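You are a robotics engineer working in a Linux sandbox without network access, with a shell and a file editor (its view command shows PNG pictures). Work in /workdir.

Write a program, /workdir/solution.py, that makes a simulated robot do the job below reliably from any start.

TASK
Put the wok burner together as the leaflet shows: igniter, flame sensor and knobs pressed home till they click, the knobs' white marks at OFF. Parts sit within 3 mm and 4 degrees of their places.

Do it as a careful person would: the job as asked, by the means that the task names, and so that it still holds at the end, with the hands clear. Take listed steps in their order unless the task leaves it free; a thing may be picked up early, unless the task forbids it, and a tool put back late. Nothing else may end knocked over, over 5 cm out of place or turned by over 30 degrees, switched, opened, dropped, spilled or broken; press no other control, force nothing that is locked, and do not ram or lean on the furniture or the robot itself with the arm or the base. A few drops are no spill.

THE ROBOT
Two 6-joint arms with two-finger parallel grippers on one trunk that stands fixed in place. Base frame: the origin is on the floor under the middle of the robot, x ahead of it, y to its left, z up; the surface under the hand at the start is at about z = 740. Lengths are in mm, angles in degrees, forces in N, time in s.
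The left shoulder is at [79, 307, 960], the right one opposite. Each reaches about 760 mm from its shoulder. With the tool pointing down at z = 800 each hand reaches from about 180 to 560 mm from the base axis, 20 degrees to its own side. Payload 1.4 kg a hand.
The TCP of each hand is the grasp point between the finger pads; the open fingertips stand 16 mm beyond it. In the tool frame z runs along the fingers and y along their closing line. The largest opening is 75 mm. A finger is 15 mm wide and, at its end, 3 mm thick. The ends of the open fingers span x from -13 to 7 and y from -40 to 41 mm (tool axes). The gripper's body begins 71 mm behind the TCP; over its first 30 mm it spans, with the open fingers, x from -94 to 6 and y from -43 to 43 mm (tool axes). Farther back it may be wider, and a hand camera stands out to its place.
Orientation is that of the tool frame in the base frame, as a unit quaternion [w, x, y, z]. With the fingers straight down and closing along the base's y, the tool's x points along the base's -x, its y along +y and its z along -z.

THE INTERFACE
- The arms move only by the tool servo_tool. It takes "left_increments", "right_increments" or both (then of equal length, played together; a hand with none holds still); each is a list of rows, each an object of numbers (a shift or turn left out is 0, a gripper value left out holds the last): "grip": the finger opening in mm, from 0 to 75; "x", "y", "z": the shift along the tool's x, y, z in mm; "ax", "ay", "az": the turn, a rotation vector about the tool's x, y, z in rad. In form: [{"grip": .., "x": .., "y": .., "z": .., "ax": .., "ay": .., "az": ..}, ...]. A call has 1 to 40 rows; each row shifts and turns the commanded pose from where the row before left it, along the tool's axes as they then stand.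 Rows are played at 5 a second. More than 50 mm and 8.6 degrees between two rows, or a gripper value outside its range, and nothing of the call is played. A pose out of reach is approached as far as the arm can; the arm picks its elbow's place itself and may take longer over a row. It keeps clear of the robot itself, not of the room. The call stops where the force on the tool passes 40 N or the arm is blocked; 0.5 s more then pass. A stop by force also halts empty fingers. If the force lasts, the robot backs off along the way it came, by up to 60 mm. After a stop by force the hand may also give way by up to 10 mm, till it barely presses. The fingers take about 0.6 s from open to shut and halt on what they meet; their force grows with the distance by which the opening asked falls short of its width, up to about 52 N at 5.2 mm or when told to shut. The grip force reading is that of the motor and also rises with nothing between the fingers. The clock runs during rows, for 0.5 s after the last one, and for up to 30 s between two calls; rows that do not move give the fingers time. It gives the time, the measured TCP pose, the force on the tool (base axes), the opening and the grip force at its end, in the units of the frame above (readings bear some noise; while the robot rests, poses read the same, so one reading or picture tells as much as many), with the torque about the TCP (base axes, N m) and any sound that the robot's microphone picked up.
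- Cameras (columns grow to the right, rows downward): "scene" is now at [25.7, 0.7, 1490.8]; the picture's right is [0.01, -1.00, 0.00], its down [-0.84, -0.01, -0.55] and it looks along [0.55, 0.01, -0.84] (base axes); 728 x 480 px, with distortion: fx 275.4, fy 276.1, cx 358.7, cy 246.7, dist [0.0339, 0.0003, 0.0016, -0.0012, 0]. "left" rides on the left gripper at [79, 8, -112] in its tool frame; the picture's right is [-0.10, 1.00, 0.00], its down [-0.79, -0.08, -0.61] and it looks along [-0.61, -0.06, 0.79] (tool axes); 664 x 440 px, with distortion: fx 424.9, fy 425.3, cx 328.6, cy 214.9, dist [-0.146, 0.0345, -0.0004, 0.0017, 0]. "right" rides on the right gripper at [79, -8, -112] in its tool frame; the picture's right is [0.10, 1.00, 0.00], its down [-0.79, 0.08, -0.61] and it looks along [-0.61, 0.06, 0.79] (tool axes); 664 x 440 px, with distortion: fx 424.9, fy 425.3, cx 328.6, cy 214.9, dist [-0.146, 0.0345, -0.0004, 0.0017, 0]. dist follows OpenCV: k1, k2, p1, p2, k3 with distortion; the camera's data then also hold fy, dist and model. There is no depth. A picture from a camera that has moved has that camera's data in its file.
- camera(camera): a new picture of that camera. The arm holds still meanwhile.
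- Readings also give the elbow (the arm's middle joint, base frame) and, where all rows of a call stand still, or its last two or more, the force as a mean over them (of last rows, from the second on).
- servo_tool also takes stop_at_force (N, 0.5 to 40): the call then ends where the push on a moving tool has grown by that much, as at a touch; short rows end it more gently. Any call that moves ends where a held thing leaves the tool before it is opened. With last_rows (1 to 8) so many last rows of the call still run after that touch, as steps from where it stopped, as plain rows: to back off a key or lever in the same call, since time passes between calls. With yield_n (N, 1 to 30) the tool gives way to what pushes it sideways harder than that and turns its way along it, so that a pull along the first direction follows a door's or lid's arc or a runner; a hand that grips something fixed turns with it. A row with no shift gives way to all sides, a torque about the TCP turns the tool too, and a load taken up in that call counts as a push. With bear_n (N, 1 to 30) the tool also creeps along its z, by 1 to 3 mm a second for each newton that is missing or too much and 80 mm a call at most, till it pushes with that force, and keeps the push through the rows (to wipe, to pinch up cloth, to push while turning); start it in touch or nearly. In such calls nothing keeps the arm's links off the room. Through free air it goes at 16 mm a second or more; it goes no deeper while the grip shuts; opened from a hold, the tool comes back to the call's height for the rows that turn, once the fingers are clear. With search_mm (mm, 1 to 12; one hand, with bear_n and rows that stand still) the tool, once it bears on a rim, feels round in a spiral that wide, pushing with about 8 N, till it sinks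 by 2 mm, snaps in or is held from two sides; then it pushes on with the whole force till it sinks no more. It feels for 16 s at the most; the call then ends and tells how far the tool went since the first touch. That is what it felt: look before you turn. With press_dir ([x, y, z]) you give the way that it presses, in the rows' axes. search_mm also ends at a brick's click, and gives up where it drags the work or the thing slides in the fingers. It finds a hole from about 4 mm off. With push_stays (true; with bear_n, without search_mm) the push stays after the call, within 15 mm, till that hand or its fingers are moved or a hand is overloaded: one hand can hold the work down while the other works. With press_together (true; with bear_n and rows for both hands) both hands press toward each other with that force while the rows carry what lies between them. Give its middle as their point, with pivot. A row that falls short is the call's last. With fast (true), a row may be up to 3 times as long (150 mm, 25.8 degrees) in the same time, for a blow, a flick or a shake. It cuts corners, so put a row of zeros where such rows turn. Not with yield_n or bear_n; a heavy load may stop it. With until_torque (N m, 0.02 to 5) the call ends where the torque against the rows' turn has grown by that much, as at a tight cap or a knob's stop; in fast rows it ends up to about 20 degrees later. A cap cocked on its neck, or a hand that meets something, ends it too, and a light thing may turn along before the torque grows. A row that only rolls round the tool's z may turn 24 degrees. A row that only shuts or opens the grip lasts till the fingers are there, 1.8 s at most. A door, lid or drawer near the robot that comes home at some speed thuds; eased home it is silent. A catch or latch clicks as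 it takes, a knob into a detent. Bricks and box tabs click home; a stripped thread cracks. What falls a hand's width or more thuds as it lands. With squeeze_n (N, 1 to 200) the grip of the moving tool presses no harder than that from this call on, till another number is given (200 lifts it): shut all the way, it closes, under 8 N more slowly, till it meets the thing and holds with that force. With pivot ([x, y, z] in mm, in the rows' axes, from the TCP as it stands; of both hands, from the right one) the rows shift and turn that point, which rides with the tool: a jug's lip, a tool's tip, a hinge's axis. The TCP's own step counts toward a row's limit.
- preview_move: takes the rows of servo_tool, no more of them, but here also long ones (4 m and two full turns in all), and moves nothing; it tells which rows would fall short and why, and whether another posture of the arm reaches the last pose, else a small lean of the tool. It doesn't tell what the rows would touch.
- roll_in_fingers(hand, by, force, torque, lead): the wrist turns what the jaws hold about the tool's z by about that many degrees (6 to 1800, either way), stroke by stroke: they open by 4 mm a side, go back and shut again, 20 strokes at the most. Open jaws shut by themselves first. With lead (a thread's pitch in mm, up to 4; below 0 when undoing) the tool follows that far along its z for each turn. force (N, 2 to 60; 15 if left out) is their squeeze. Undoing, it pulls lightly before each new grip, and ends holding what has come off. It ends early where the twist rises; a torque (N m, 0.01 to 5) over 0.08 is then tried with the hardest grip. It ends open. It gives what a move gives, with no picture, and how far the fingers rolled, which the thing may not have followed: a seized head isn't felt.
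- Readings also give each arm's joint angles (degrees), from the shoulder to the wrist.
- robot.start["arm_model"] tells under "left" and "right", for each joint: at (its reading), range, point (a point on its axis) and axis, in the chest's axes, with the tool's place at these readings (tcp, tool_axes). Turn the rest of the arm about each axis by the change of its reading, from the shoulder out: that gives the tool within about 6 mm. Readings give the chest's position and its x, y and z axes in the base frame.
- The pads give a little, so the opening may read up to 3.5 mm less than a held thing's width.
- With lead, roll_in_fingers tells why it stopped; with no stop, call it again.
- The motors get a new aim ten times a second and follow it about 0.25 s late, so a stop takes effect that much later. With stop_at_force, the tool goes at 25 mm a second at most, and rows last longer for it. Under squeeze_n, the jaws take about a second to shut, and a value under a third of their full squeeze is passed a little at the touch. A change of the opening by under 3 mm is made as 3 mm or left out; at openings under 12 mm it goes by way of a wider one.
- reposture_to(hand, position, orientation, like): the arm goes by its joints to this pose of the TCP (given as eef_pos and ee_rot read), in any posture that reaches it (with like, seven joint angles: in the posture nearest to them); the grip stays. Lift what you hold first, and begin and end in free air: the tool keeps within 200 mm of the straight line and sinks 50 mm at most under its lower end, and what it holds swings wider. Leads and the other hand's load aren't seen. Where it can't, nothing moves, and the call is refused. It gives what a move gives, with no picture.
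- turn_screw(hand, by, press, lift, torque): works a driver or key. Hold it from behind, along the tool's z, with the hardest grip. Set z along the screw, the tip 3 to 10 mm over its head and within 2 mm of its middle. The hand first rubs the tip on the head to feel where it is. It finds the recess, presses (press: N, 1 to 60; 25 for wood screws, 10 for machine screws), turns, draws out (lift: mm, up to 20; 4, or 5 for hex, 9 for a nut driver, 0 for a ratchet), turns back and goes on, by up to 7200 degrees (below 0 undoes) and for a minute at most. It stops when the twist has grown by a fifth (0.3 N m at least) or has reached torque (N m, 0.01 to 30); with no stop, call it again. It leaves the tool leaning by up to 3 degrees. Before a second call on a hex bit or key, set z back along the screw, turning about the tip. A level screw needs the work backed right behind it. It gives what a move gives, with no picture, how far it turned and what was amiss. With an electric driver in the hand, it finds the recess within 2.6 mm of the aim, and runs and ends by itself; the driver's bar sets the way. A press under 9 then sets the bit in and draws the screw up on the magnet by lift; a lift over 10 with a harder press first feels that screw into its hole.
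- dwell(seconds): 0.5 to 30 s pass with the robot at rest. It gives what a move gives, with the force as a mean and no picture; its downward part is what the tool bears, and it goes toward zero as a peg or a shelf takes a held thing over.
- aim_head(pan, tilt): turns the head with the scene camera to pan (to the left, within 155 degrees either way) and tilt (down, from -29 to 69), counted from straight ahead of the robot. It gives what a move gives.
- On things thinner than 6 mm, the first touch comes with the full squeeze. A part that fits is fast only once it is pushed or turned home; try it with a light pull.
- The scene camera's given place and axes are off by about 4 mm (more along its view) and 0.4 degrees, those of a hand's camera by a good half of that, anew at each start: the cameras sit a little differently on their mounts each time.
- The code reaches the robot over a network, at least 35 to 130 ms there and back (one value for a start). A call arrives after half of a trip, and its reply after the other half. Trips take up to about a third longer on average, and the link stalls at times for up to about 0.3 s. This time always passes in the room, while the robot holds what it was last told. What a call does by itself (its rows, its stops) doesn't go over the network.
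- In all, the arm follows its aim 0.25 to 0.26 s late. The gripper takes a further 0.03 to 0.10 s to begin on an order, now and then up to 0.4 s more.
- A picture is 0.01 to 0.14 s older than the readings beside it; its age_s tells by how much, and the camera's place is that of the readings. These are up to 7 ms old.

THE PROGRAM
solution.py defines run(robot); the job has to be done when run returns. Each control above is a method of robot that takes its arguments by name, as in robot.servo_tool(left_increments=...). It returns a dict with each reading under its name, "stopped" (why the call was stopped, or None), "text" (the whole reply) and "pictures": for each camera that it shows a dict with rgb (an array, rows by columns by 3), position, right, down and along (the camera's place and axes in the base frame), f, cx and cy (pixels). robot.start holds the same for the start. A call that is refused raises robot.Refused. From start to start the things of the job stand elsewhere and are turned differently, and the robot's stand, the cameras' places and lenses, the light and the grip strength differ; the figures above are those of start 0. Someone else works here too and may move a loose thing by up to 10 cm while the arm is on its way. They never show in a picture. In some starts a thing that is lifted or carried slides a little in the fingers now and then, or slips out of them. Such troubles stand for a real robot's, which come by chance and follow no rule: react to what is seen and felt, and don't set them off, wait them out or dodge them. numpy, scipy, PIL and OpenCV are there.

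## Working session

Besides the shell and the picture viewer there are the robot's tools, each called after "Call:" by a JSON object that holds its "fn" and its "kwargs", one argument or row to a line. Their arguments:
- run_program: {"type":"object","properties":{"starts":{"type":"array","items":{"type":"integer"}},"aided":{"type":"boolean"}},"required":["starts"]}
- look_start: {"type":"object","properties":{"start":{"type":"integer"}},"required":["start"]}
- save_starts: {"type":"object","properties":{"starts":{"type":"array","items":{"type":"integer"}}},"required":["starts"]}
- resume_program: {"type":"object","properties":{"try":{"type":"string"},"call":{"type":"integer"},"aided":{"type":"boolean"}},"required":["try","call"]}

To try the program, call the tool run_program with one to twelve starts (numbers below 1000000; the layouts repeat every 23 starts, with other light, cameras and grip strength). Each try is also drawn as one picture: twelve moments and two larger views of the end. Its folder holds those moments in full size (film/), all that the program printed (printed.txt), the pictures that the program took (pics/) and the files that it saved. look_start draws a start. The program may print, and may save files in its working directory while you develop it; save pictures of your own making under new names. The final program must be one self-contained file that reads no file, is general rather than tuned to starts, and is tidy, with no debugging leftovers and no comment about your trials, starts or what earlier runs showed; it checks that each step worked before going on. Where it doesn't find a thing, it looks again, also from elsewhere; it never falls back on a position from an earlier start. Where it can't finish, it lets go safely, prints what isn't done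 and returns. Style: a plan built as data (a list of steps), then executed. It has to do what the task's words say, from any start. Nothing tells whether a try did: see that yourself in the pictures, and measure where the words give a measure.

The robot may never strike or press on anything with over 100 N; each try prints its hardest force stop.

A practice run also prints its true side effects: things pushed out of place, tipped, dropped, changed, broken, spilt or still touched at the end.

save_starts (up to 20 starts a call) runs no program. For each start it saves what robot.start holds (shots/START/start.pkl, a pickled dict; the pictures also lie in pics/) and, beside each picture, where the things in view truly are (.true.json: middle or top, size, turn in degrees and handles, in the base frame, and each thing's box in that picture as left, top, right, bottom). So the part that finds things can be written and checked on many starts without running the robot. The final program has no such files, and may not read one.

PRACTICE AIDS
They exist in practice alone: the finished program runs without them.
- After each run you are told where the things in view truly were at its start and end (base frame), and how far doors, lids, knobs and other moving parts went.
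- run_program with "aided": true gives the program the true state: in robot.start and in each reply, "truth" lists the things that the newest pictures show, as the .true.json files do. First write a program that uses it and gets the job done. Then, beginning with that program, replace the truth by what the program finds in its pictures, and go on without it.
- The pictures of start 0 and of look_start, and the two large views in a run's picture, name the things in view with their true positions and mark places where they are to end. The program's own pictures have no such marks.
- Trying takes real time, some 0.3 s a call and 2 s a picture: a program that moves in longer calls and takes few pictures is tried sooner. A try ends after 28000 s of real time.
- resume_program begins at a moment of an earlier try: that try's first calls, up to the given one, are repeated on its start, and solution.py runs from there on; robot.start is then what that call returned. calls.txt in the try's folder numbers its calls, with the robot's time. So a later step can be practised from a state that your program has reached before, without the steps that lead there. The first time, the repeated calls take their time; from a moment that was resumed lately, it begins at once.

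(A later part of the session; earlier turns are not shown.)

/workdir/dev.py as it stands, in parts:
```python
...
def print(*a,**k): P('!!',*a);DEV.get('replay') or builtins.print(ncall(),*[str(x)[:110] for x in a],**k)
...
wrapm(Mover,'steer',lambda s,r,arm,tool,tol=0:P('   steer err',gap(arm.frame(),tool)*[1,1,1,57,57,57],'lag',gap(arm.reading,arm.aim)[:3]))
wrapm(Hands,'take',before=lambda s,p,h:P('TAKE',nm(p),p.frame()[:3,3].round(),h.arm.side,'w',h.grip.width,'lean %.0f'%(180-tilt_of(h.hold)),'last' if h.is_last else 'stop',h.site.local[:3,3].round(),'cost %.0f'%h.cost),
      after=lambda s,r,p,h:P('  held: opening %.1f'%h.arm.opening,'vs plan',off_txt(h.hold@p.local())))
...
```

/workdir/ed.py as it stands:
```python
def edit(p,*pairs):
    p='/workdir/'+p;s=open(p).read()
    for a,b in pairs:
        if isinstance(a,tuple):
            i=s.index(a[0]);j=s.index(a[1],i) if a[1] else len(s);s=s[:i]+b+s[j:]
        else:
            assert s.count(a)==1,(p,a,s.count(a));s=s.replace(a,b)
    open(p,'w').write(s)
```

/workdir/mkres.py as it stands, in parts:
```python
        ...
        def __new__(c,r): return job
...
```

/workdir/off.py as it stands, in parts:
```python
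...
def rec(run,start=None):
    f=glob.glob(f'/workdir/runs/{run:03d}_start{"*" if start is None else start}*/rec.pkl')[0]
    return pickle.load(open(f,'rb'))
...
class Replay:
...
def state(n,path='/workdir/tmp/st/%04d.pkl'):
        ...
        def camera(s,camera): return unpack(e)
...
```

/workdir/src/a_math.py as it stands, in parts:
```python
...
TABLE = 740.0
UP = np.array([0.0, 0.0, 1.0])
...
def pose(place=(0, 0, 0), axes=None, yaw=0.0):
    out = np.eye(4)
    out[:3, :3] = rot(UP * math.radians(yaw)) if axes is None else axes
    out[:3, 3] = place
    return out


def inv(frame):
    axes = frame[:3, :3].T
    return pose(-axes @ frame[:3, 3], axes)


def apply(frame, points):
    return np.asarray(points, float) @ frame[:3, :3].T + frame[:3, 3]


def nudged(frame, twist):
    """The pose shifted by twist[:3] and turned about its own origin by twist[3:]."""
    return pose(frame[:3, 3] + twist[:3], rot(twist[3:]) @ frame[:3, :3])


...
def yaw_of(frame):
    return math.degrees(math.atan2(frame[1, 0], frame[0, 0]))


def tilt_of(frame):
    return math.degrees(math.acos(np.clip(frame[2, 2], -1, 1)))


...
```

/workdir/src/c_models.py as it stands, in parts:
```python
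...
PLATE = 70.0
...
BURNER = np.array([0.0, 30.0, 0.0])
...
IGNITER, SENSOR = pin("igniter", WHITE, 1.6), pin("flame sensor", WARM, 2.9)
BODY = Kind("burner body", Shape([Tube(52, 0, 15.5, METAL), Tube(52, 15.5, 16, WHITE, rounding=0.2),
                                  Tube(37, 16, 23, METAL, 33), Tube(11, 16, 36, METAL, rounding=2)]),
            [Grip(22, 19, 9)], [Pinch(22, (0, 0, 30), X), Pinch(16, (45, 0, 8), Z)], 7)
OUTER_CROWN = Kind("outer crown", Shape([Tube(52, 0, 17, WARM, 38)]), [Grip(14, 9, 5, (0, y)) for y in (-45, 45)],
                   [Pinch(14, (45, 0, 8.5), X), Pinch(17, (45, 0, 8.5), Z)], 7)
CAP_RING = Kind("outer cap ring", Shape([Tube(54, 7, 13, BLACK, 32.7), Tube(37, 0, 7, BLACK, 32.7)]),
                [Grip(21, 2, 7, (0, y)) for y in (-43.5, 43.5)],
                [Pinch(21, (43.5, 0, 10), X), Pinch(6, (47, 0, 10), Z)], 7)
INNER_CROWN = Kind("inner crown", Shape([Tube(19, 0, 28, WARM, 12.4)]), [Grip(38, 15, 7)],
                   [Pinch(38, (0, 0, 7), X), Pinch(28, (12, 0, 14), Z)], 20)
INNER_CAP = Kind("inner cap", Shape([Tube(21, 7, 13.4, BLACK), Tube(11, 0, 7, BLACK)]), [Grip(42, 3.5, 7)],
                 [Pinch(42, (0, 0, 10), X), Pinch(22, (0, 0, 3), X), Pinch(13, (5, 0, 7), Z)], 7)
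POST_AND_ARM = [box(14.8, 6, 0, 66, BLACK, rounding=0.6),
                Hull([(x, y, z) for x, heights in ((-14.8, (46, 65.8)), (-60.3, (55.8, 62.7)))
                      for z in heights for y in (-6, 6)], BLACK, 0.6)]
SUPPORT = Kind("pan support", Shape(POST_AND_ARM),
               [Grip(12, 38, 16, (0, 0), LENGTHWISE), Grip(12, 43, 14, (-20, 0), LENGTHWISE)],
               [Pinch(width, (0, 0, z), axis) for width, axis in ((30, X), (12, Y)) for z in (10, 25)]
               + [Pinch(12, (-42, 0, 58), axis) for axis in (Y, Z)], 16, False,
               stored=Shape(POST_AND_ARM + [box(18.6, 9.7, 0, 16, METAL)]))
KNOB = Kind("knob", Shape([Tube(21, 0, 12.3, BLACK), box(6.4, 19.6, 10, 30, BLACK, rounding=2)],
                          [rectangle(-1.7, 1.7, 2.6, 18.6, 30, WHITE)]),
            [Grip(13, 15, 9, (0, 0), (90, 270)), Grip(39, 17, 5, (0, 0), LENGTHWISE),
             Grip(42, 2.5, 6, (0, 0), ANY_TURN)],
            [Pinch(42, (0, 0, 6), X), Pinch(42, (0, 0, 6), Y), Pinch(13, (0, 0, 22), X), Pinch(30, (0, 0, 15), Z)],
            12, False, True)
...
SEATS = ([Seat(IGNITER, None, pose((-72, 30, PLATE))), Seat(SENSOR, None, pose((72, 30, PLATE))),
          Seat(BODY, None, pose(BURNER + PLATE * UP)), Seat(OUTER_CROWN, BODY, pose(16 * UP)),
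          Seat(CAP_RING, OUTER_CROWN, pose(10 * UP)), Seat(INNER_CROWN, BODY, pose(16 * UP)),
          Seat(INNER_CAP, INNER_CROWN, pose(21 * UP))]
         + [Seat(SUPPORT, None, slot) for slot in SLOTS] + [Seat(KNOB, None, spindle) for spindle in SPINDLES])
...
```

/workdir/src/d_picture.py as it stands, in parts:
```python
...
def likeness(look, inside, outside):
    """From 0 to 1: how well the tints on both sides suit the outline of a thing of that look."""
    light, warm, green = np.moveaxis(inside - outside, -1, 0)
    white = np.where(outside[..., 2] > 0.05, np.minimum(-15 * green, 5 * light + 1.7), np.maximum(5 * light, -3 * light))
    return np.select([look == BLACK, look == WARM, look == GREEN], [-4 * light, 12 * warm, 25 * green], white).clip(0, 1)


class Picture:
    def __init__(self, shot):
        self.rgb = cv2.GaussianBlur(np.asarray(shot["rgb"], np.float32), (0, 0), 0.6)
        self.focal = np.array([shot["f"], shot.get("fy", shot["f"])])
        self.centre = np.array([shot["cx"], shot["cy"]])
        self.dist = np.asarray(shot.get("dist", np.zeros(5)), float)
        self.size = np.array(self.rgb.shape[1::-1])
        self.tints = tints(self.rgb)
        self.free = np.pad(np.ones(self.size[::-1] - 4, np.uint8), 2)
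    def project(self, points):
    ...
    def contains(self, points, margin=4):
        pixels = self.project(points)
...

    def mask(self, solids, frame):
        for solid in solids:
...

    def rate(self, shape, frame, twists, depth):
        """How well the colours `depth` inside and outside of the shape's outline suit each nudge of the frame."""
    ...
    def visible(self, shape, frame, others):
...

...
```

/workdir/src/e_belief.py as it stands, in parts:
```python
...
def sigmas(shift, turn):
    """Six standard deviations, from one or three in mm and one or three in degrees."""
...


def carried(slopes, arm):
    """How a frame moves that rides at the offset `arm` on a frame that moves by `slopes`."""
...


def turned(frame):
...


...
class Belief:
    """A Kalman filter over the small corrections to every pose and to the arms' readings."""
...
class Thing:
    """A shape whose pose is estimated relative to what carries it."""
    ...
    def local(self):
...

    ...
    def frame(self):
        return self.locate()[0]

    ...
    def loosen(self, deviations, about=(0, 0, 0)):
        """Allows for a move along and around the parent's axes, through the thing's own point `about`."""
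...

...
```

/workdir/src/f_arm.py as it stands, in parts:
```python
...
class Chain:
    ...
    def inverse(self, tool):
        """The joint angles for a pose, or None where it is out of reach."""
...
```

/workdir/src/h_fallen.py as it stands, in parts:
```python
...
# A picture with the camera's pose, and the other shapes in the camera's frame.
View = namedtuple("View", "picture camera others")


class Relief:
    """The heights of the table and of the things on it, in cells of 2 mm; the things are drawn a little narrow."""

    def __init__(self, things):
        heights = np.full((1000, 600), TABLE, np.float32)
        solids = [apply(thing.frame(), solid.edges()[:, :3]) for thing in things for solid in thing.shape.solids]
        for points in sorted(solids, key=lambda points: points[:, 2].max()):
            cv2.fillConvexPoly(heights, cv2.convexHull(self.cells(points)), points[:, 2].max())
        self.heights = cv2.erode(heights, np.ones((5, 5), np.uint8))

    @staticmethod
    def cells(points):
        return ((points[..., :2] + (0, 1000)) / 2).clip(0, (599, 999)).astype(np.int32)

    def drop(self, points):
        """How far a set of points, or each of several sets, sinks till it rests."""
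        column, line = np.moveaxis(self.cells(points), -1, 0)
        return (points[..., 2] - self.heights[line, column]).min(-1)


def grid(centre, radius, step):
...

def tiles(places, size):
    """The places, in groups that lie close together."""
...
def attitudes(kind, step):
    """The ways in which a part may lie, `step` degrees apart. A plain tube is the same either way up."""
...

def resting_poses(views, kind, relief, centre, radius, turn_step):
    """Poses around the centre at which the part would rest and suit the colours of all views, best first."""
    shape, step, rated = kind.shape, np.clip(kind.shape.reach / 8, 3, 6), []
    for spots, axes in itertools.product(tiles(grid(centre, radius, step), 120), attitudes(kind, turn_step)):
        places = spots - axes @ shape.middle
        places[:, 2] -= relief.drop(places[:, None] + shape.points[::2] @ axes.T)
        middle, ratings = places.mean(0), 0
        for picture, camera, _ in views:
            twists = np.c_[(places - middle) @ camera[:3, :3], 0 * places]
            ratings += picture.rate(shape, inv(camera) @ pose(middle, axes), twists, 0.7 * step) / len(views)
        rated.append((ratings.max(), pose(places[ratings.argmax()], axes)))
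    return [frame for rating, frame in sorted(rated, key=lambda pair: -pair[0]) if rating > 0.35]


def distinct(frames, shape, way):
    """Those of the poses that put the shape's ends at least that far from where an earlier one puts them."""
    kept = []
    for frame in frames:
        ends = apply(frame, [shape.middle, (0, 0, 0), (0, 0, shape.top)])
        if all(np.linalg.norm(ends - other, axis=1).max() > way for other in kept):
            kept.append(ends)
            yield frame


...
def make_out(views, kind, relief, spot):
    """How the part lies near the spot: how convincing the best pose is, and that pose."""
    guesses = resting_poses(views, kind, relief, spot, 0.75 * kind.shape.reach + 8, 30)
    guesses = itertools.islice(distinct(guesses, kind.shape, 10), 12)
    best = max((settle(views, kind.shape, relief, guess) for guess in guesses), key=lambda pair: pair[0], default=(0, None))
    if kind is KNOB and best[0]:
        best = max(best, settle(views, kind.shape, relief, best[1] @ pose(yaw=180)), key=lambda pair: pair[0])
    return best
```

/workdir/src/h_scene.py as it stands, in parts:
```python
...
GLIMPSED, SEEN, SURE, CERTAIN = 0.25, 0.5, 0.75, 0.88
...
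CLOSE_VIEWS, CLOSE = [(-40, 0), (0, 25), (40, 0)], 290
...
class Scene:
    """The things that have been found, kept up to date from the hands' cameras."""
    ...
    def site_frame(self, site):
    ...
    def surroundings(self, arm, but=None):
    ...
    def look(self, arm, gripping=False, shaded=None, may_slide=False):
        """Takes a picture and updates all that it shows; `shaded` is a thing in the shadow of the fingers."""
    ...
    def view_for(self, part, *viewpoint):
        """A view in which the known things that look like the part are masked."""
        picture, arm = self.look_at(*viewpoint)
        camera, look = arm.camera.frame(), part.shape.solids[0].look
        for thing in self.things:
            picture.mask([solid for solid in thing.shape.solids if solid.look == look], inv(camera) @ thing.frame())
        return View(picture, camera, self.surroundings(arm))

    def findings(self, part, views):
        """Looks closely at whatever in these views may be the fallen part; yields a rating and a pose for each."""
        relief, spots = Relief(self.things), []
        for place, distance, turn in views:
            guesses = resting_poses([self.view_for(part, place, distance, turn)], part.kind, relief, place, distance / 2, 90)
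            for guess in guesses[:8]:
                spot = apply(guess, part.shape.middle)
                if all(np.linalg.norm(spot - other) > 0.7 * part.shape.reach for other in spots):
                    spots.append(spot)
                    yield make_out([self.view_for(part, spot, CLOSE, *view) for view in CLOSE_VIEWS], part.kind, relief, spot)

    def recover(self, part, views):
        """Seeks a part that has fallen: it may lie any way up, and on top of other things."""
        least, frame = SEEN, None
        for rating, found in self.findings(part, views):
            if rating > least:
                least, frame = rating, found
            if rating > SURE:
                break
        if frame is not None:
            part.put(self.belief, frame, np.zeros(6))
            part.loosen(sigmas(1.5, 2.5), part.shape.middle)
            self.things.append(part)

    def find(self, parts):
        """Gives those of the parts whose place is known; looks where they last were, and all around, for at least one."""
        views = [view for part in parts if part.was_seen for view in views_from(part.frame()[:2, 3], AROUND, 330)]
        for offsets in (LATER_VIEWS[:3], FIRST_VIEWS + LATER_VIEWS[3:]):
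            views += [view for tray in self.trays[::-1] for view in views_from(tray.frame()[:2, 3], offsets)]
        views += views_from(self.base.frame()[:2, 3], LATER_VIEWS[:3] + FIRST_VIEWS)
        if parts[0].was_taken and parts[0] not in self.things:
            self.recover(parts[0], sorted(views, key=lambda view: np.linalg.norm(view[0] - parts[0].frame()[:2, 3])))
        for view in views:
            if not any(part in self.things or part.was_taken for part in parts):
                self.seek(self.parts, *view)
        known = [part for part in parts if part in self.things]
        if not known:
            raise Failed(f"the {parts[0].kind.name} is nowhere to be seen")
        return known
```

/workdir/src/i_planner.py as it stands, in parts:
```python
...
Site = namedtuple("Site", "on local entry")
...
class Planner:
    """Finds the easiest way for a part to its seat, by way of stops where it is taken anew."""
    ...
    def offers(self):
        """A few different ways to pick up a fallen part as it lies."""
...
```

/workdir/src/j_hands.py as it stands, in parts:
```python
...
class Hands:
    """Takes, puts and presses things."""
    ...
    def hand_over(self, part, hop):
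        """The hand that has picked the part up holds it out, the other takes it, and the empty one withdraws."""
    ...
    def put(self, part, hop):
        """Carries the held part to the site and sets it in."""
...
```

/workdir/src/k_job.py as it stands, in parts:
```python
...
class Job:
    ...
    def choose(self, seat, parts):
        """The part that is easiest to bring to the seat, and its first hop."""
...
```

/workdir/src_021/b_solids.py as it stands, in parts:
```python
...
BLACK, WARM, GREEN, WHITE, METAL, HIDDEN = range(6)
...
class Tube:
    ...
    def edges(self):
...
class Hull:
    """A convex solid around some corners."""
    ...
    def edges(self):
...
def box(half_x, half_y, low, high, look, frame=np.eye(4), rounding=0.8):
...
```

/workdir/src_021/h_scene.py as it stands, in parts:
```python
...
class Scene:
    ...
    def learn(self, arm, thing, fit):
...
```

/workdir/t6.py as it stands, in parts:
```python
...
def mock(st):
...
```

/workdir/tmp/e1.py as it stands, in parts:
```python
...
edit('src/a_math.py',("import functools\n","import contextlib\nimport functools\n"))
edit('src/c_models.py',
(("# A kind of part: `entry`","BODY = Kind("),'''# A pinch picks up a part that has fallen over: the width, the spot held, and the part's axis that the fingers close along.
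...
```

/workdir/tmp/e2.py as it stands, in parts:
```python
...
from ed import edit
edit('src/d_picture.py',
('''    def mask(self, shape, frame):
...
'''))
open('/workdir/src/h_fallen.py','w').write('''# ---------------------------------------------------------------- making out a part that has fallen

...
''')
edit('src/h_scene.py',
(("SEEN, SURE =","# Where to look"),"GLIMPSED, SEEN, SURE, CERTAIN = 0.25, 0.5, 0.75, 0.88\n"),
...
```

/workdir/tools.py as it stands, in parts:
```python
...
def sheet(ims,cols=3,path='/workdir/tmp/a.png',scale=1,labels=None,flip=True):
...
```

```bash
cd /workdir
python rp.py 22 1 150 206 > /dev/null 2>&1; mkdir -p tmp/st22_1; cp tmp/st/*.pkl tmp/st22_1/; python rp.py 22 11 125 165 > /dev/null 2>&1; mkdir -p tmp/st22_11; cp tmp/st/*.pkl tmp/st22_11/; ls tmp/st22_1 tmp/st22_11 | tr '\n' ' '; grep -n DROPPED runs/022_start1/log.txt runs/022_start11/log.txt
cat > t10.py <<'E'
import off
from off import *
KINDS={k.name:k for k in (BODY,OUTER_CROWN,CAP_RING,INNER_CROWN,INNER_CAP,SUPPORT,IGNITER,SENSOR,KNOB)}
st,first=int(sys.argv[1]),int(sys.argv[2]);s,log=rec(22,st)[:2]
S=[]
for f in sorted(glob.glob(f'tmp/st22_{st}/0*.pkl')):
    n=int(f[-8:-4])
    if n<first: continue
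    sc,arm,gr=off.state(n,f'/workdir/tmp/st22_{st}/%04d.pkl');pic=sc.look(arm);S.append((n,sc,arm,pic))
ims=[]
for t in log[-1][2]['truth']:
    k=IGNITER if 'igniter' in t['name'] else KNOB if 'knob' in t['name'] else KINDS.get(t['name'])
    if not k or (t['tilt']<8 and k not in (INNER_CAP,KNOB)): continue
    c=np.array(t['centre']);V=[]
    for n,sc,arm,pic in S:
        cam=arm.camera.frame();p=apply(inv(cam),c)
        if pic.contains(p[None],40)[0] and pic.free[tuple(pic.project(p).astype(int)[::-1])]:
            import copy;pic=copy.deepcopy(pic)
            for th in sc.things: pic.mask([so for so in th.shape.solids if so.look==k.shape.solids[0].look],inv(cam)@th.frame())
            V.append((np.linalg.norm(p),n,View(pic,cam,sc.surroundings(arm)),sc))
    if not V: continue
    V.sort(key=lambda v:v[0]);ch=[V[0]]
    for _ in range(2): ch.append(max(V,key=lambda v:min(np.linalg.norm(v[2].camera[:3,3]-o[2].camera[:3,3]) for o in ch)/v[0]**3))
    rel=Relief(V[0][3].things);t0=time.time()
    g=resting_poses([ch[0][2]],k,rel,c[:2]+(40,30),165,90);t1=time.time()
    print(k.name,c,t['yaw'],t['tilt'],'views',[(v[1],int(v[0])) for v in ch],'coarse',[int(np.linalg.norm(apply(f,k.shape.middle)-c)) for f in g[:8]],'%.0fs'%(t1-t0))
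    r,f=make_out([v[2] for v in ch],k,rel,c+(8,-8,0))
    if f is None: print('   none');continue
    P=apply(f,k.shape.points);print('   -> %.2f'%r,apply(f,k.shape.middle).round(1),'box',((P.min(0)+P.max(0))/2).round(1),'tilt %.0f yaw %.0f'%(tilt_of(f),yaw_of(f)),'drop %.1f'%rel.drop(P),'%.0fs'%(time.time()-t1),flush=True)
    for v in ch:
        pic,cam,oth=v[2];co=pic.visible(k.shape,inv(cam)@f,oth);u=pic.project(apply(inv(cam),c)).astype(int)
        im=cv2.resize((255*(pic.rgb/255.)**.7).astype(np.uint8),None,fx=2,fy=2,interpolation=cv2.INTER_CUBIC)
        for p in pic.project(co.place): a,b=((p+.5)*2-.5).round().astype(int);im[b:b+2,a:a+2]=(255,0,0)
        im=np.pad(im,((120,120),(120,120),(0,0)));ims.append(im[2*u[1]:2*u[1]+240,2*u[0]:2*u[0]+240])
sheet(ims,6,flip=True,scale=0.8)
E
timeout 560 python t10.py 1 160
```

```text
tmp/st22_1: 0151.pkl 0153.pkl 0162.pkl 0170.pkl 0172.pkl 0174.pkl 0176.pkl 0180.pkl 0182.pkl 0184.pkl 0186.pkl 0188.pkl 0190.pkl 0192.pkl 0194.pkl 0196.pkl 0198.pkl 0201.pkl 0203.pkl 0205.pkl  tmp/st22_11: 0125.pkl 0133.pkl 0135.pkl 0137.pkl 0139.pkl 0143.pkl 0145.pkl 0147.pkl 0149.pkl 0151.pkl 0153.pkl 0155.pkl 0157.pkl 0159.pkl 0161.pkl 0164.pkl runs/022_start1/log.txt:51:166  372 DROPPED
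runs/022_start11/log.txt:46:129  324 DROPPED
inner crown [646. 403. 759.] 88.0 90 views [(205, 302), (176, 366), (205, 302)] coarse [19, 19, 18, 18, 19, 19, 18, 15] 2s
   -> 0.98 [636.6 421.2 759.8] box [636.6 421.1 759.7] tilt 89 yaw 84 drop 0.6 2s
inner cap [336. 394. 751.] -90.0 0 views [(203, 301), (170, 351), (203, 301)] coarse [12, 10, 205, 212, 203, 211, 213, 208] 3s
   -> 0.96 [325.9 403.  752.3] box [326.  402.9 752.4] tilt 2 yaw 0 drop 1.1 2s
pan support [ 361. -389.  756.] -90.0 90 views [(190, 275), (180, 354), (190, 275)] coarse [206, 219, 201, 174, 195, 216, 216, 216] 3s
   -> 0.50 [ 372.1 -376.3  765. ] box [ 372.9 -376.3  760.6] tilt 109 yaw -88 drop -2.0 11s
pan support [ 485. -178.  757.] -88.0 54 views [(162, 214), (182, 333), (194, 298)] coarse [124, 120, 125, 123, 121, 112, 137, 177] 4s
   -> 0.30 [ 483.9 -147.9  782.1] box [ 487.3 -156.4  783.6] tilt 151 yaw -81 drop 0.5 13s
igniter [ 410. -195.  750.] 94.0 90 views [(162, 226), (196, 304), (184, 386)] coarse [12, 25, 20, 13, 175, 198, 176, 176] 2s
   -> 0.76 [ 417.3 -184.5  750.6] box [ 417.5 -184.6  751.3] tilt 97 yaw -34 drop -0.2 4s
flame sensor [ 426. -347.  750.] -97.0 90 views [(192, 277), (196, 323), (188, 337)] coarse [20, 25, 14, 25, 22, 16, 12, 27] 2s
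   -> 0.94 [ 437.9 -337.2  749.3] box [ 438.1 -337.8  749.5] tilt 92 yaw 77 drop -0.8 3s
knob [ 552. -284.  759.] -119.0 0 views [(186, 297), (198, 334), (184, 387)] coarse [156, 20, 155, 160, 22, 152, 20, 17] 10s
   -> 0.81 [ 563.2 -269.3  758.8] box [ 563.1 -269.6  758.7] tilt 2 yaw -121 drop -0.7 14s
knob [ 497. -342.  759.] 38.0 128 views [(194, 276), (184, 343), (196, 353)] coarse [192, 99, 193, 193, 193, 192, 193, 193] 11s
   -> -2.00 [ 502.7 -325.2  765.8] box [ 502.5 -326.8  767.4] tilt 111 yaw 82 drop -61.3 12s
```

View /workdir/tmp/a.png

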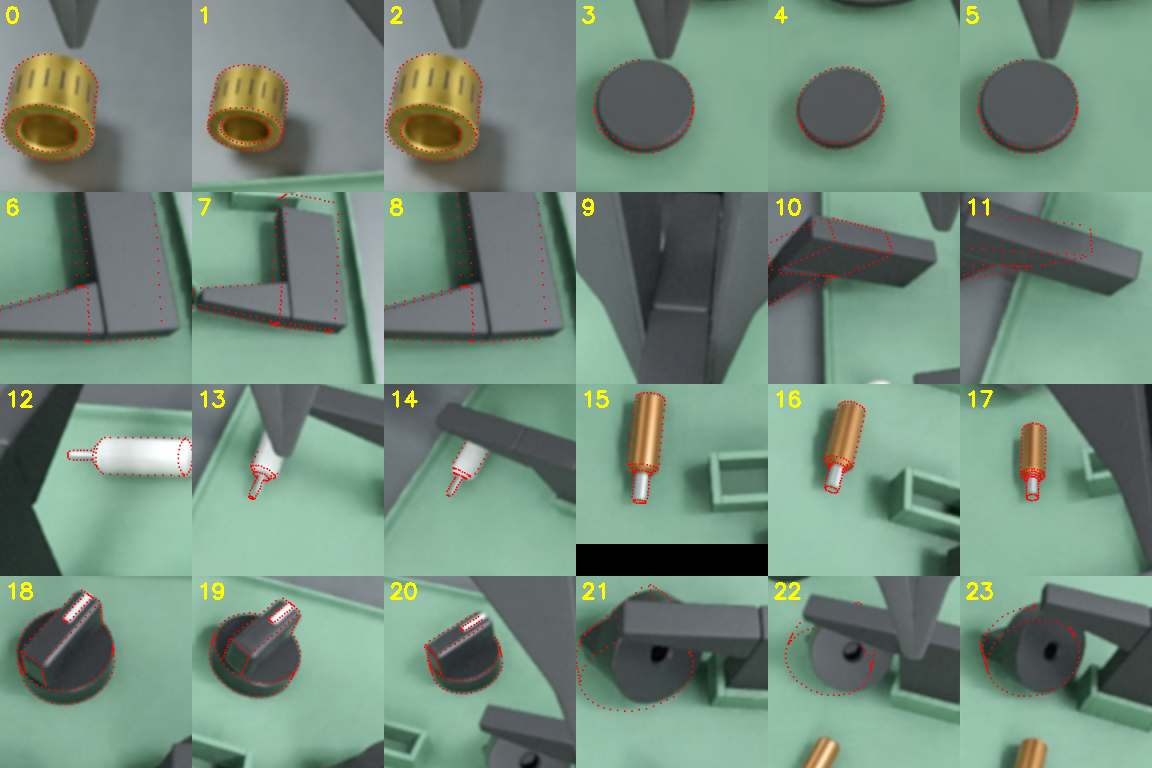

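```bash
cd /workdir && cat > tmp/e4.py <<'E'
import sys;sys.path.insert(0,'/workdir')
from ed import edit
edit('src/h_fallen.py',
(("class Relief:","    @staticmethod"),'''class Relief:
    """The heights of the table and the things on it, in cells of 2 mm: drawn a little narrow, and without overhangs."""

    def __init__(self, things):
        heights = np.full((1000, 600), TABLE, np.float32)
        solids = [apply(thing.frame(), solid.edges()[:, :3]) for thing in things for solid in thing.shape.solids
                  if solid is not SUPPORT_ARM]
        for points in sorted(solids, key=lambda points: points[:, 2].max()):
            cv2.fillConvexPoly(heights, cv2.convexHull(self.cells(points)), points[:, 2].max())
        self.heights = cv2.erode(heights, np.ones((5, 5), np.uint8))

'''),
(("def resting_poses(","def distinct"),'''def best_nudge(views, shape, frame, twists, depth):
    """The nudge of the frame at which the shape suits the colours of all views best: its rating, and the pose."""
    ratings = np.mean([picture.rate(shape, inv(camera) @ frame, twists @ turned(camera), depth)
                       for picture, camera, _ in views], axis=0)
    return ratings.max(), nudged(frame, twists[ratings.argmax()])


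def ranked(rated):
    return [frame for rating, frame in sorted(rated, key=lambda pair: -pair[0]) if rating > 0.3]


def resting_poses(views, kind, relief, centre, radius, turn_step):
    """Poses around the centre at which the part would rest and suit the views, best first."""
    shape, step, rated = kind.shape, np.clip(kind.shape.reach / 8, 3, 6), []
    for spots, axes in itertools.product(tiles(grid(centre, radius, step), 120), attitudes(kind, turn_step)):
        places = spots - axes @ shape.middle
        places[:, 2] -= relief.drop(places[:, None] + shape.points[::2] @ axes.T)
        middle = places.mean(0)
        rated.append(best_nudge(views, shape, pose(middle, axes), np.c_[places - middle, 0 * places], 0.7 * step))
    return ranked(rated)


def polished(views, shape, frame):
    """The best of ever smaller random nudges: its rating, and the pose."""
    draws = np.random.default_rng(0).normal(size=(4, 400, 6)) * sigmas(4, 10)
    for scale, twists in zip((1, 0.7, 0.5, 0.3), draws):
        twists = carried(scale * twists.T, -frame[:3, :3] @ shape.middle).T
        rating, frame = best_nudge(views, shape, frame, np.vstack([np.zeros(6), twists]), 1 + 3 * scale)
    return rating, frame


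'''),
('''    guesses = itertools.islice(distinct(guesses, kind.shape, 10), 12)
''','''    guesses = ranked(polished(views, kind.shape, guess) for guess in itertools.islice(distinct(guesses, kind.shape, 10), 60))
    guesses = itertools.islice(distinct(guesses, kind.shape, 6), 10)
'''))
edit('src/c_models.py',
(("POST_AND_ARM =","SUPPORT = Kind"),'''SUPPORT_ARM = Hull([(x, y, z) for x, heights in ((-14.8, (46, 65.8)), (-60.3, (55.8, 62.7)))
                    for z in heights for y in (-6, 6)], BLACK, 0.6)
POST_AND_ARM = [box(14.8, 6, 0, 66, BLACK, rounding=0.6), SUPPORT_ARM]
'''))
edit('t10.py',("    c=np.array(t['centre']);V=[]","    if len(sys.argv)>3 and not any(a in k.name for a in sys.argv[3:]): continue\n    c=np.array(t['centre']);c+={1:((-10,13,0),(11,13,0))}.get(st,((0,0,0),)*2)[int(c[1]<0)];V=[]"),
("key=lambda v:min(np.linalg.norm(v[2].camera[:3,3]-o[2].camera[:3,3]) for o in ch)/v[0]**3","key=lambda v:min(np.linalg.norm(v[2].camera[:3,3]-o[2].camera[:3,3])+.01 for o in ch)/v[0]**3"),
("pic.contains(p[None],40)[0] and pic.free[tuple(pic.project(p).astype(int)[::-1])]","pic.contains(p[None],30)[0] and pic.free[tuple(pic.project(p).astype(int)[::-1])]"),
(" im=np.pad(im,((120,120),(120,120),(0,0)));ims.append(im[2*u[1]:2*u[1]+240,2*u[0]:2*u[0]+240])"," im=np.pad(im,((160,160),(160,160),(0,0)));ims.append(im[2*u[1]:2*u[1]+320,2*u[0]:2*u[0]+320])"),("scale=0.8","scale=0.6"))
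E
python tmp/e4.py; (timeout 560 python t10.py 11 130 > tmp/o11.txt; cp tmp/a.png tmp/b.png) & sleep 100; timeout 450 python t10.py 1 166 support knob; wait; cat tmp/o11.txt
```

```text
pan support [ 372. -376.  756.] -90.0 90 views [(190, 277), (180, 357), (190, 277)] coarse [205, 200, 205, 179, 211, 205, 193, 208] 4s
   -> 0.66 [ 374.1 -380.7  756.7] box [ 375.  -381.6  756.7] tilt 90 yaw -88 drop 0.4 13s
pan support [ 496. -165.  757.] -88.0 54 views [(194, 306), (182, 339), (188, 425)] coarse [23, 26, 37, 30, 20, 40, 65, 43] 4s
   -> 0.75 [ 488.7 -168.   763.3] box [ 488.8 -169.4  778.5] tilt 57 yaw -89 drop 4.1 13s
knob [ 563. -271.  759.] -119.0 0 views [(186, 304), (198, 339), (184, 398)] coarse [154, 2, 151, 149, 2, 149, 145, 240] 10s
   -> 0.81 [ 563.2 -269.3  758.9] box [ 563.1 -269.6  758.7] tilt 2 yaw -121 drop -0.6 14s
knob [ 508. -329.  759.] 38.0 128 views [(194, 278), (184, 351), (196, 357)] coarse [186, 186, 189, 189, 6, 187, 6, 6] 9s
   -> 0.68 [ 508.9 -329.3  759.7] box [ 508.1 -330.   765. ] tilt 128 yaw -136 drop 0.9 14s
pan support [ 357. -298.  750.] -84.0 90 views [(151, 305), (143, 355), (151, 305)] coarse [119, 22, 131, 196, 190, 33, 208, 200] 4s
   -> 0.63 [ 341.4 -315.7  751. ] box [ 342.9 -317.4  750.2] tilt 92 yaw -86 drop -1.7 13s
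pan support [ 475. -186.  796.] -87.0 20 views [(159, 225), (153, 288), (145, 305)] coarse [163, 167, 168, 156, 168, 156, 160, 32] 4s
   -> 0.78 [ 468.7 -209.7  794.5] box [ 468.7 -219.2  792.9] tilt 20 yaw -91 drop 0.6 12s
igniter [ 444. -134.  750.] -52.0 90 views [(161, 305), (147, 404), (151, 396)] coarse [20, 175, 191, 16, 190, 185, 13, 182] 2s
   -> 0.86 [ 439.8 -154.9  752. ] box [ 441.1 -153.1  751. ] tilt 81 yaw -60 drop -1.4 4s
flame sensor [ 455. -239.  750.] -80.0 90 views [(157, 293), (147, 354), (145, 343)] coarse [24, 30, 25, 34, 30, 31, 25, 37] 2s
   -> 0.97 [ 432.7 -263.6  750.7] box [ 432.9 -262.8  750.6] tilt 89 yaw 112 drop 0.0 4s
knob [ 571. -163.  759.] -92.0 0 views [(155, 308), (161, 365), (149, 340)] coarse [74, 74, 161, 70, 74, 70, 74, 74] 10s
   none
knob [ 581. -210.  763.] 13.0 13 views [(159, 299), (161, 367), (149, 329)] coarse [28, 28, 27, 28, 28, 28, 28, 28] 10s
   -> 0.70 [ 573.1 -238.6  764.8] box [ 575.2 -238.5  763.3] tilt 14 yaw 9 drop 1.0 14s
```

```bash
cd /workdir && python - <<'E'
import cv2,numpy as np
a,b=cv2.imread('tmp/a.png'),cv2.imread('tmp/b.png');print(a.shape,b.shape)
cv2.imwrite('tmp/c.png',np.vstack([a,b]))
E
```

```text
(384, 1152, 3) (576, 1152, 3)
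```

View /workdir/tmp/c.png

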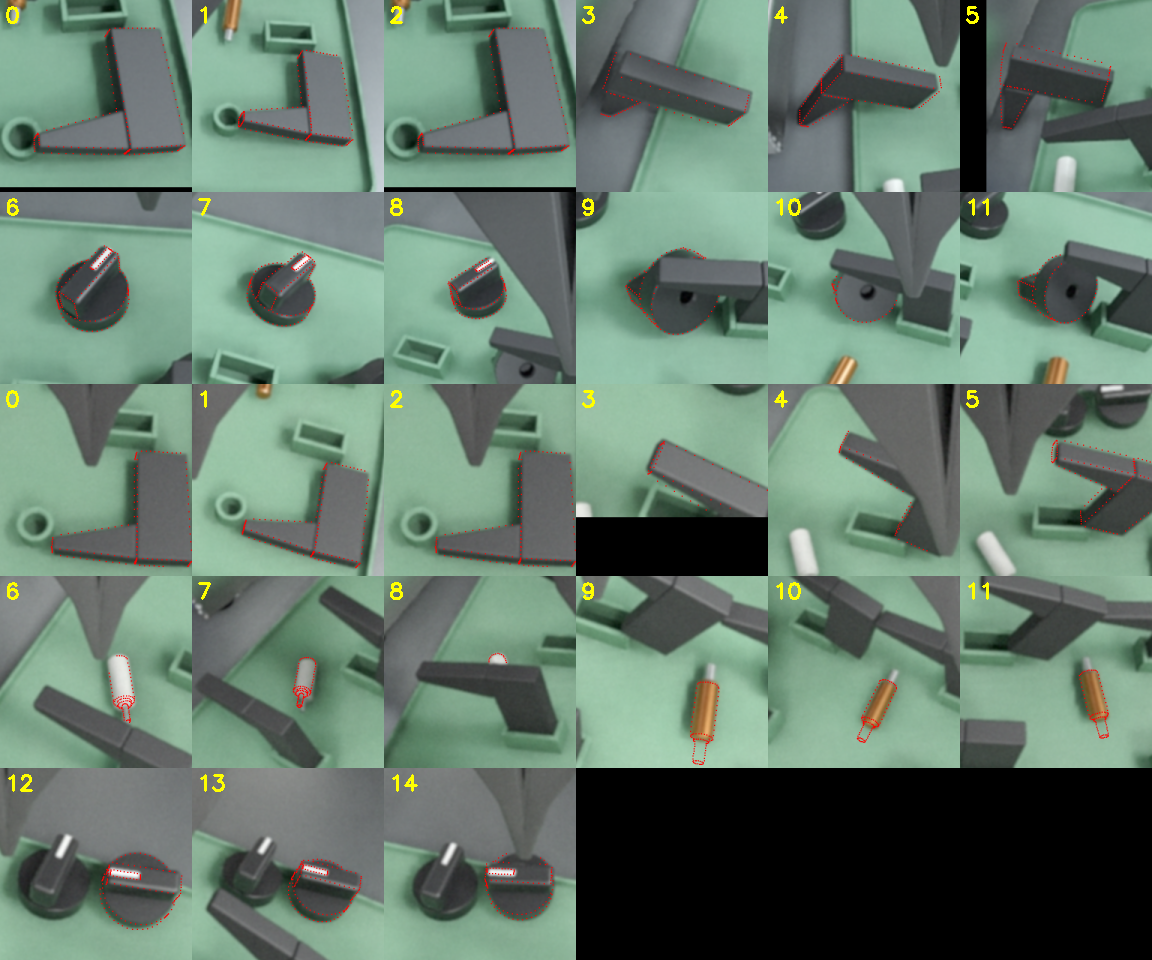

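```bash
cd /workdir && cat > tmp/e5.py <<'E'
import sys;sys.path.insert(0,'/workdir')
from ed import edit
edit('src/d_picture.py',
(("    white = np.where(","class Picture"),'''    on_green = outside[..., 2] > 0.05
    white = np.where(on_green, np.minimum(-15 * green, 5 * light + 1.7), np.maximum(5 * light, -3 * light))
    black = np.maximum(-4 * light, on_green * np.minimum(-15 * green, 1.5 - 4 * light))
    return np.select([look == BLACK, look == WARM, look == GREEN], [black, 12 * warm, 25 * green], white).clip(0, 1)


'''))
edit('src/h_fallen.py',
("View = namedtuple(\"View\", \"picture camera others\")\n","View = namedtuple(\"View\", \"picture camera others\")\n# A pose with a rating from 0 to 1; of two that rate alike, the one that explains more edges has more merit.\nFinding = namedtuple(\"Finding\", \"rating frame merit\", defaults=(0.0, None, 0.0))\n"),
('''"""The nudge of the frame at which the shape suits the colours of all views best: its rating, and the pose."""''','''"""The nudge of the frame at which the shape suits the colours of all views best."""'''),
("return ratings.max(), nudged(frame, twists[ratings.argmax()])","return Finding(ratings.max(), nudged(frame, twists[ratings.argmax()]))"),
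(("def ranked(","def resting_poses"),''),
("    return ranked(rated)\n","    return rated\n"),
("Poses around the centre at which the part would rest and suit the views, best first.","For each attitude, the place around the centre at which the part would rest and suit the views best."),
(('    """The best of ever smaller',None),'''    """The best of ever smaller random nudges."""
    draws, best = np.random.default_rng(0).normal(size=(4, 400, 6)) * sigmas(4, 10), Finding(frame=frame)
    for scale, twists in zip((1, 0.7, 0.5, 0.3), draws):
        twists = carried(scale * twists.T, -best.frame[:3, :3] @ shape.middle).T
        best = best_nudge(views, shape, best.frame, np.vstack([np.zeros(6), twists]), 1 + 3 * scale)
    return best


def distinct(findings, shape, way, count, least=0.3):
    """The poses of so many of the best findings, each at least that far from the better ones."""
    kept, marks = [], [shape.middle, (0, 0, 0), (0, 0, shape.top)]
    for rating, frame, _ in sorted(findings, key=lambda finding: -finding.rating):
        if rating > least and len(kept) < count and all(
                np.linalg.norm(apply(frame, marks) - apply(other, marks), axis=1).max() > way for other in kept):
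            kept.append(frame)
    return kept


def settle(views, shape, relief, guess):
    """Fits the shape's edges to all views from a guess. It counts against a pose that it does not rest on anything."""
    belief = Belief()
    trial, eye, ratings, evidence = Thing(belief, shape), Thing(belief, None), [], 1.0
    for _ in range(2):
        trial.put(belief, guess, np.zeros(6))
        trial.loosen(sigmas(3, 8), shape.middle)
        for picture, camera, others in views:
            eye.put(belief, camera, sigmas(0.7, 0.1))
            trial.learn(eye, trial.fit(picture, eye, others))
        guess = trial.frame()
    for picture, camera, others in views:
        eye.put(belief, camera, sigmas(0.7, 0.1))
        fit = trial.fit(picture, eye, others)
        ratings += [fit.score, picture.rate(shape, fit.frame, np.zeros((1, 6)), 2)[0]]
        evidence += fit.evidence
    rating = np.mean(ratings) - 0.04 * np.clip(abs(relief.drop(apply(guess, shape.points))) - 1.5, 0, 5)
    return Finding(rating, guess, rating + 0.3 * math.log(evidence))


def make_out(views, kind, relief, spot):
    """How the part lies near the spot."""
    shape = kind.shape
    guesses = distinct(resting_poses(views, kind, relief, spot, 0.75 * shape.reach + 8, 30), shape, 10, 60)
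    guesses = distinct([polished(views, shape, guess) for guess in guesses], shape, 6, 10)
    if kind is KNOB:
        guesses += [guess @ pose(yaw=180) for guess in guesses[:3]]
    return max((settle(views, shape, relief, guess) for guess in guesses), key=lambda found: found.merit, default=Finding())


'''))
edit('src/h_scene.py',
(("    def findings(","    def find(self"),'''    def findings(self, part, views):
        """Looks closely at whatever in these views may be the fallen part."""
        relief, spots, shape = Relief(self.things), [], part.shape
        for place, distance, turn in views:
            rough = resting_poses([self.view_for(part, place, distance, turn)], part.kind, relief, place, distance / 2, 90)
            for guess in distinct(rough, shape, 2 * shape.reach, 3, SEEN):
                spot = apply(guess, shape.middle)
                if all(np.linalg.norm(spot - other) > 0.6 * shape.reach for other in spots):
                    spots.append(spot)
                    yield make_out([self.view_for(part, spot, CLOSE, *view) for view in CLOSE_VIEWS], part.kind, relief, spot)

    def recover(self, part, views):
        """Seeks a part that has fallen: it may lie any way up, and on top of other things."""
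        best = Finding(SEEN)
        for finding in self.findings(part, views):
            best = max(best, finding, key=lambda found: found.rating)
            if best.rating > SURE:
                break
        if best.frame is not None:
            part.put(self.belief, best.frame, np.zeros(6))
            part.loosen(sigmas(1.5, 2.5), part.shape.middle)
            self.things.append(part)

'''))
edit('t10.py',("[int(np.linalg.norm(apply(f,k.shape.middle)-c)) for f in g[:8]]","[(int(np.linalg.norm(apply(f,k.shape.middle)-c)),round(max(float(x.rating) for x in g if x.frame is f),2)) for f in distinct(g,k.shape,2*k.shape.reach,4)]"),
("r,f=make_out(","r,f,_=make_out("),("(0,0,0),)*2)","(-8,-22,0),)*2)"),("sheet(ims,6,flip=True,scale=0.6)","sheet(ims[::3],8,flip=True,scale=0.45)"))
E
python tmp/e5.py; (timeout 560 python t10.py 11 130 > tmp/o11.txt; cp tmp/a.png tmp/b.png) & sleep 30; timeout 500 python t10.py 1 166 | cut -c1-200; wait; cat tmp/o11.txt
```

```text
inner crown [636. 416. 759.] 88.0 90 views [(205, 296), (176, 363), (205, 296)] coarse [(4, 1.0)] 2s
   -> 0.98 [636.9 421.2 759.4] box [636.9 421.2 759.3] tilt 89 yaw -83 drop 0.2 3s
inner cap [326. 407. 751.] -90.0 0 views [(203, 298), (170, 349), (203, 298)] coarse [(4, 1.0), (127, 0.75), (220, 0.75), (75, 0.53)] 3s
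   -> 0.98 [325.9 403.  752.3] box [326.  402.9 752.4] tilt 2 yaw 6 drop 1.1 3s
pan support [ 372. -376.  756.] -90.0 90 views [(190, 277), (180, 357), (190, 277)] coarse [(205, 0.71), (179, 0.69), (6, 0.68), (51, 0.56)] 4s
   -> 0.81 [ 374.1 -380.7  756.8] box [ 375.  -381.6  756.8] tilt 90 yaw -88 drop 0.4 14s
pan support [ 496. -165.  757.] -88.0 54 views [(194, 306), (182, 339), (188, 425)] coarse [(23, 0.73), (94, 0.67), (43, 0.67), (114, 0.63)] 4s
   -> 0.74 [ 488.7 -168.   763.4] box [ 488.7 -169.4  778.7] tilt 57 yaw -89 drop 4.4 16s
igniter [ 421. -182.  750.] 94.0 90 views [(198, 282), (192, 319), (180, 405)] coarse [(117, 0.97), (8, 0.91), (189, 0.87), (88, 0.85)] 2s
   -> 0.86 [ 416.7 -184.8  751.1] box [ 416.9 -184.1  751.1] tilt 90 yaw 96 drop 1.3 5s
flame sensor [ 437. -334.  750.] -97.0 90 views [(192, 280), (196, 325), (188, 345)] coarse [(15, 1.0), (5, 1.0)] 2s
   -> 0.93 [ 437.7 -337.1  749.2] box [ 437.9 -337.8  749.7] tilt 95 yaw -76 drop -1.3 5s
knob [ 563. -271.  759.] -119.0 0 views [(186, 304), (198, 339), (184, 398)] coarse [(154, 0.79), (2, 0.77), (172, 0.69), (240, 0.69)] 11s
   -> 0.82 [ 563.3 -269.4  758.8] box [ 563.2 -269.6  758.6] tilt 2 yaw -120 drop -0.7 16s
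knob [ 508. -329.  759.] 38.0 128 views [(194, 279), (184, 351), (196, 357)] coarse [(6, 0.75), (186, 0.75), (78, 0.7), (186, 0.52)] 11s
   -> 0.75 [ 509.  -329.3  759.5] box [ 508.2 -330.   764.9] tilt 128 yaw -136 drop 0.8 16s
pan support [ 349. -320.  750.] -84.0 90 views [(151, 301), (143, 352), (151, 301)] coarse [(39, 0.65), (147, 0.62), (108, 0.58), (53, 0.55)] 4s
   -> 0.76 [ 341.6 -315.7  750.7] box [ 343.  -317.3  750. ] tilt 92 yaw -87 drop -1.9 13s
pan support [ 467. -208.  796.] -87.0 20 views [(157, 258), (147, 335), (145, 303)] coarse [(16, 0.67), (90, 0.67), (148, 0.57), (73, 0.55)] 4s
   -> 0.88 [ 468.1 -209.9  794.1] box [ 468.1 -219.5  792.5] tilt 20 yaw -91 drop -0.8 15s
igniter [ 436. -156.  750.] -52.0 90 views [(157, 296), (151, 382), (147, 389)] coarse [(16, 0.97), (5, 0.94), (174, 0.92), (179, 0.87)] 2s
   -> 0.86 [ 438.8 -156.   750.3] box [ 440.  -154.2  750.4] tilt 91 yaw -53 drop -0.1 4s
flame sensor [ 447. -261.  750.] -80.0 90 views [(157, 291), (147, 343), (145, 346)] coarse [(1, 1.0), (13, 0.99)] 2s
   -> 0.96 [ 444.2 -262.   751.8] box [ 444.  -262.8  751.9] tilt 91 yaw -84 drop 1.3 4s
knob [ 563. -185.  759.] -92.0 0 views [(159, 294), (161, 358), (149, 330)] coarse [(53, 0.73), (218, 0.64), (106, 0.61), (165, 0.57)] 11s
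   -> 0.64 [ 568.9 -231.9  768.8] box [ 570.8 -232.4  768.3] tilt 46 yaw -179 drop -1.0 18s
knob [ 573. -232.  763.] 13.0 13 views [(155, 293), (161, 363), (159, 295)] coarse [(7, 0.92), (111, 0.67), (175, 0.54), (206, 0.53)] 12s
   -> 0.74 [ 573.9 -238.4  764.3] box [ 576.  -238.3  762.8] tilt 14 yaw 9 drop 0.5 16s
```

```bash
cd /workdir && cat > tmp/e6.py <<'E'
import sys;sys.path.insert(0,'/workdir')
from ed import edit
edit('src/h_scene.py',
("camera, look = arm.camera.frame(), part.shape.solids[0].look","camera, looks = arm.camera.frame(), (BLACK, part.shape.solids[0].look)"),
("if solid.look == look]","if solid.look in looks]"),
("A view in which the known things that look like the part are masked.","A view in which the known things that might pass for the part are masked."),
(("            rough = resting_poses(","                spot = apply(guess, shape.middle)"),'''            view = [self.view_for(part, place, distance, turn)]
            guesses = distinct(resting_poses(view, part.kind, relief, place, distance / 2, 90), shape, shape.reach, 12)
            for guess in distinct([polished(view, shape, guess) for guess in guesses], shape, 2 * shape.reach, 3, 0.6):
'''))
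E
python tmp/e6.py; cat > t11.py <<'E'
from t6 import *
sc=mock(1);b=sc.base
tp=np.mean([t.frame()[:3,3] for t in sc.trays],0);b.put(sc.belief,pose((tp[0]-60,tp[1],TABLE),yaw=round(yaw_of(b.frame())/90)*90),np.zeros(6))
job=Job.__new__(Job);job.scene=sc;job.mover=sc.mover;job.hands=Hands(sc);job.free_seats=list(SEATS);job.fitted=[]
sc.find=lambda parts:parts;sc.things=[t for t in sc.things if not t.kind];sc.forget=lambda p:0
job.site_of=lambda seat:Site(b,pose(BURNER+(PLATE+{OUTER_CROWN:16,CAP_RING:26,INNER_CROWN:16,INNER_CAP:37}[seat.kind])*UP) if seat.on else seat.local,seat.kind.entry) if seat.on else Site(b,seat.local,seat.kind.entry)
class H(dict):
    def __getitem__(s,k): return [v for a,v in s.items() if a==k.name][0]
hs=H({'outer crown':16,'outer cap ring':26,'inner crown':16,'inner cap':37})
job.site_of=lambda seat:Site(b,pose(BURNER+(PLATE+hs[seat.kind])*UP) if seat.on else seat.local,seat.kind.entry)
C=[(INNER_CAP,(380,390),(0,180,0)),(SUPPORT,(440,-300),(30,90,90)),(IGNITER,(400,-250),(50,90,0)),(INNER_CROWN,(560,380),(100,90,0)),(KNOB,(500,-330),(20,128,0)),
   (CAP_RING,(480,350),(0,180,0)),(SUPPORT,(560,-330),(200,90,-90)),(SUPPORT,(400,-300),(0,180,0)),(KNOB,(500,-330),(70,180,0)),(BODY,(480,330),(0,155,0)),(SUPPORT,(450,-300),(10,-54,0)),(OUTER_CROWN,(450,300),(0,20,0)),(SENSOR,(600,-380),(170,90,0))]
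for k,xy,e in C[int(sys.argv[1])::2]:
    p=Thing(sc.belief,k.shape,k);A=Rotation.from_euler('ZYZ',e,degrees=True).as_matrix();f=pose((*xy,0),A)@pose(-k.shape.middle);f[2,3]+=744-apply(f,k.shape.points)[:,2].min()
    p.put(sc.belief,f,np.zeros(6));sc.things.append(p);t0=time.time()
    seat=[s for s in SEATS if s.kind is k][0]
    try:
        _,h=job.choose(seat,[p]);r=h.relay;J=lambda a,f:np.degrees(a.chain.inverse(f)).astype(int)
        print(k.name,e,'%.0fs cost %.0f'%(time.time()-t0,h.cost),h.arm.side,'lean %.0f'%(180-tilt_of(h.hold)),'last' if h.is_last else h.site.local[:3,3],flush=True)
        if r: m=sc.site_frame(r.site);print('    relay %.1f'%r.cost,r.arm.side,r.grip,'tilt %.0f'%(180-tilt_of(f@r.hold)),'at',m[:3,3].round(),J(r.arm,m@r.hold),J(h.arm,m@h.hold))
    except Failed as x: print(k.name,e,x,'%.0fs'%(time.time()-t0),len(Planner(sc,p).offers()))
    sc.things.remove(p)
E
(timeout 570 python t11.py 0 > tmp/o1.txt 2>&1) & timeout 570 python t11.py 1; wait; cat tmp/o1.txt
```

```text
pan support (30, 90, 90) 2s cost 16 left lean 15 [-74.25 -44.25  70.  ]
    relay 1.6 right Pinch(width=30, spot=(0, 0, 25), axis=0) tilt 15 at [350.   0. 911.] [ 38   5 124   2  60 -31] [ 22   6 124   9  49  32]
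inner crown (100, 90, 0) 0s cost 17 left lean 55 last
outer cap ring (0, 180, 0) no hand can take it 1s 0
pan support (0, 180, 0) 3s cost 12 left lean 45 last
    relay 5.2 right Pinch(width=12, spot=(0, 0, 10), axis=1) tilt 15 at [430.   0. 975.] [ 25  22  92  27  38 -45] [ 12  24 107  27  32 113]
burner body (0, 155, 0) no hand can take it 1s 0
outer crown (0, 20, 0) 1s cost 7 left lean 20 last
inner cap (0, 180, 0) 5s cost 13 right lean 45 last
    relay 6.3 left Pinch(width=22, spot=(0, 0, 3), axis=0) tilt 0 at [ 430.    0. 1003.] [ 22  11 115 -13  41   8] [ 17  19 123 -26  36 109]
igniter (50, 90, 0) 2s cost 9 left lean 15 last
    relay 2.5 right Pinch(width=12, spot=(0, 0, 5), axis=0) tilt 15 at [350.   0. 932.] [ 32   4 123   4  47 -35] [ 27   5 120  11  43 -16]
knob (20, 128, 0) 11s cost 16 left lean 15 [-108.   30.   70.]
    relay 2.7 right Pinch(width=42, spot=(0, 0, 6), axis=1) tilt 7 at [430.   0. 958.] [ 25  15 111   0  41 -33] [ 17  24 107   1  35  57]
pan support (200, 90, -90) no hand can take it 2s 2
knob (70, 180, 0) 14s cost 21 left lean 0 [-108.   30.   70.]
    relay 7.3 right Pinch(width=42, spot=(0, 0, 6), axis=0) tilt 45 at [ 430.    0. 1021.] [ 20  21 129 -60  43  89] [ 24   6 136 -53  47 -15]
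pan support (10, -54, 0) 1s cost 16 right lean 5 last
flame sensor (170, 90, 0) 1s cost 19 left lean 45 [72. 30. 70.]
    relay 6.4 right Pinch(width=12, spot=(0, 0, 5), axis=0) tilt 30 at [430.   0. 966.] [ 21  14 120  -2  51 114] [ 32   4 115   8  59 -57]
```

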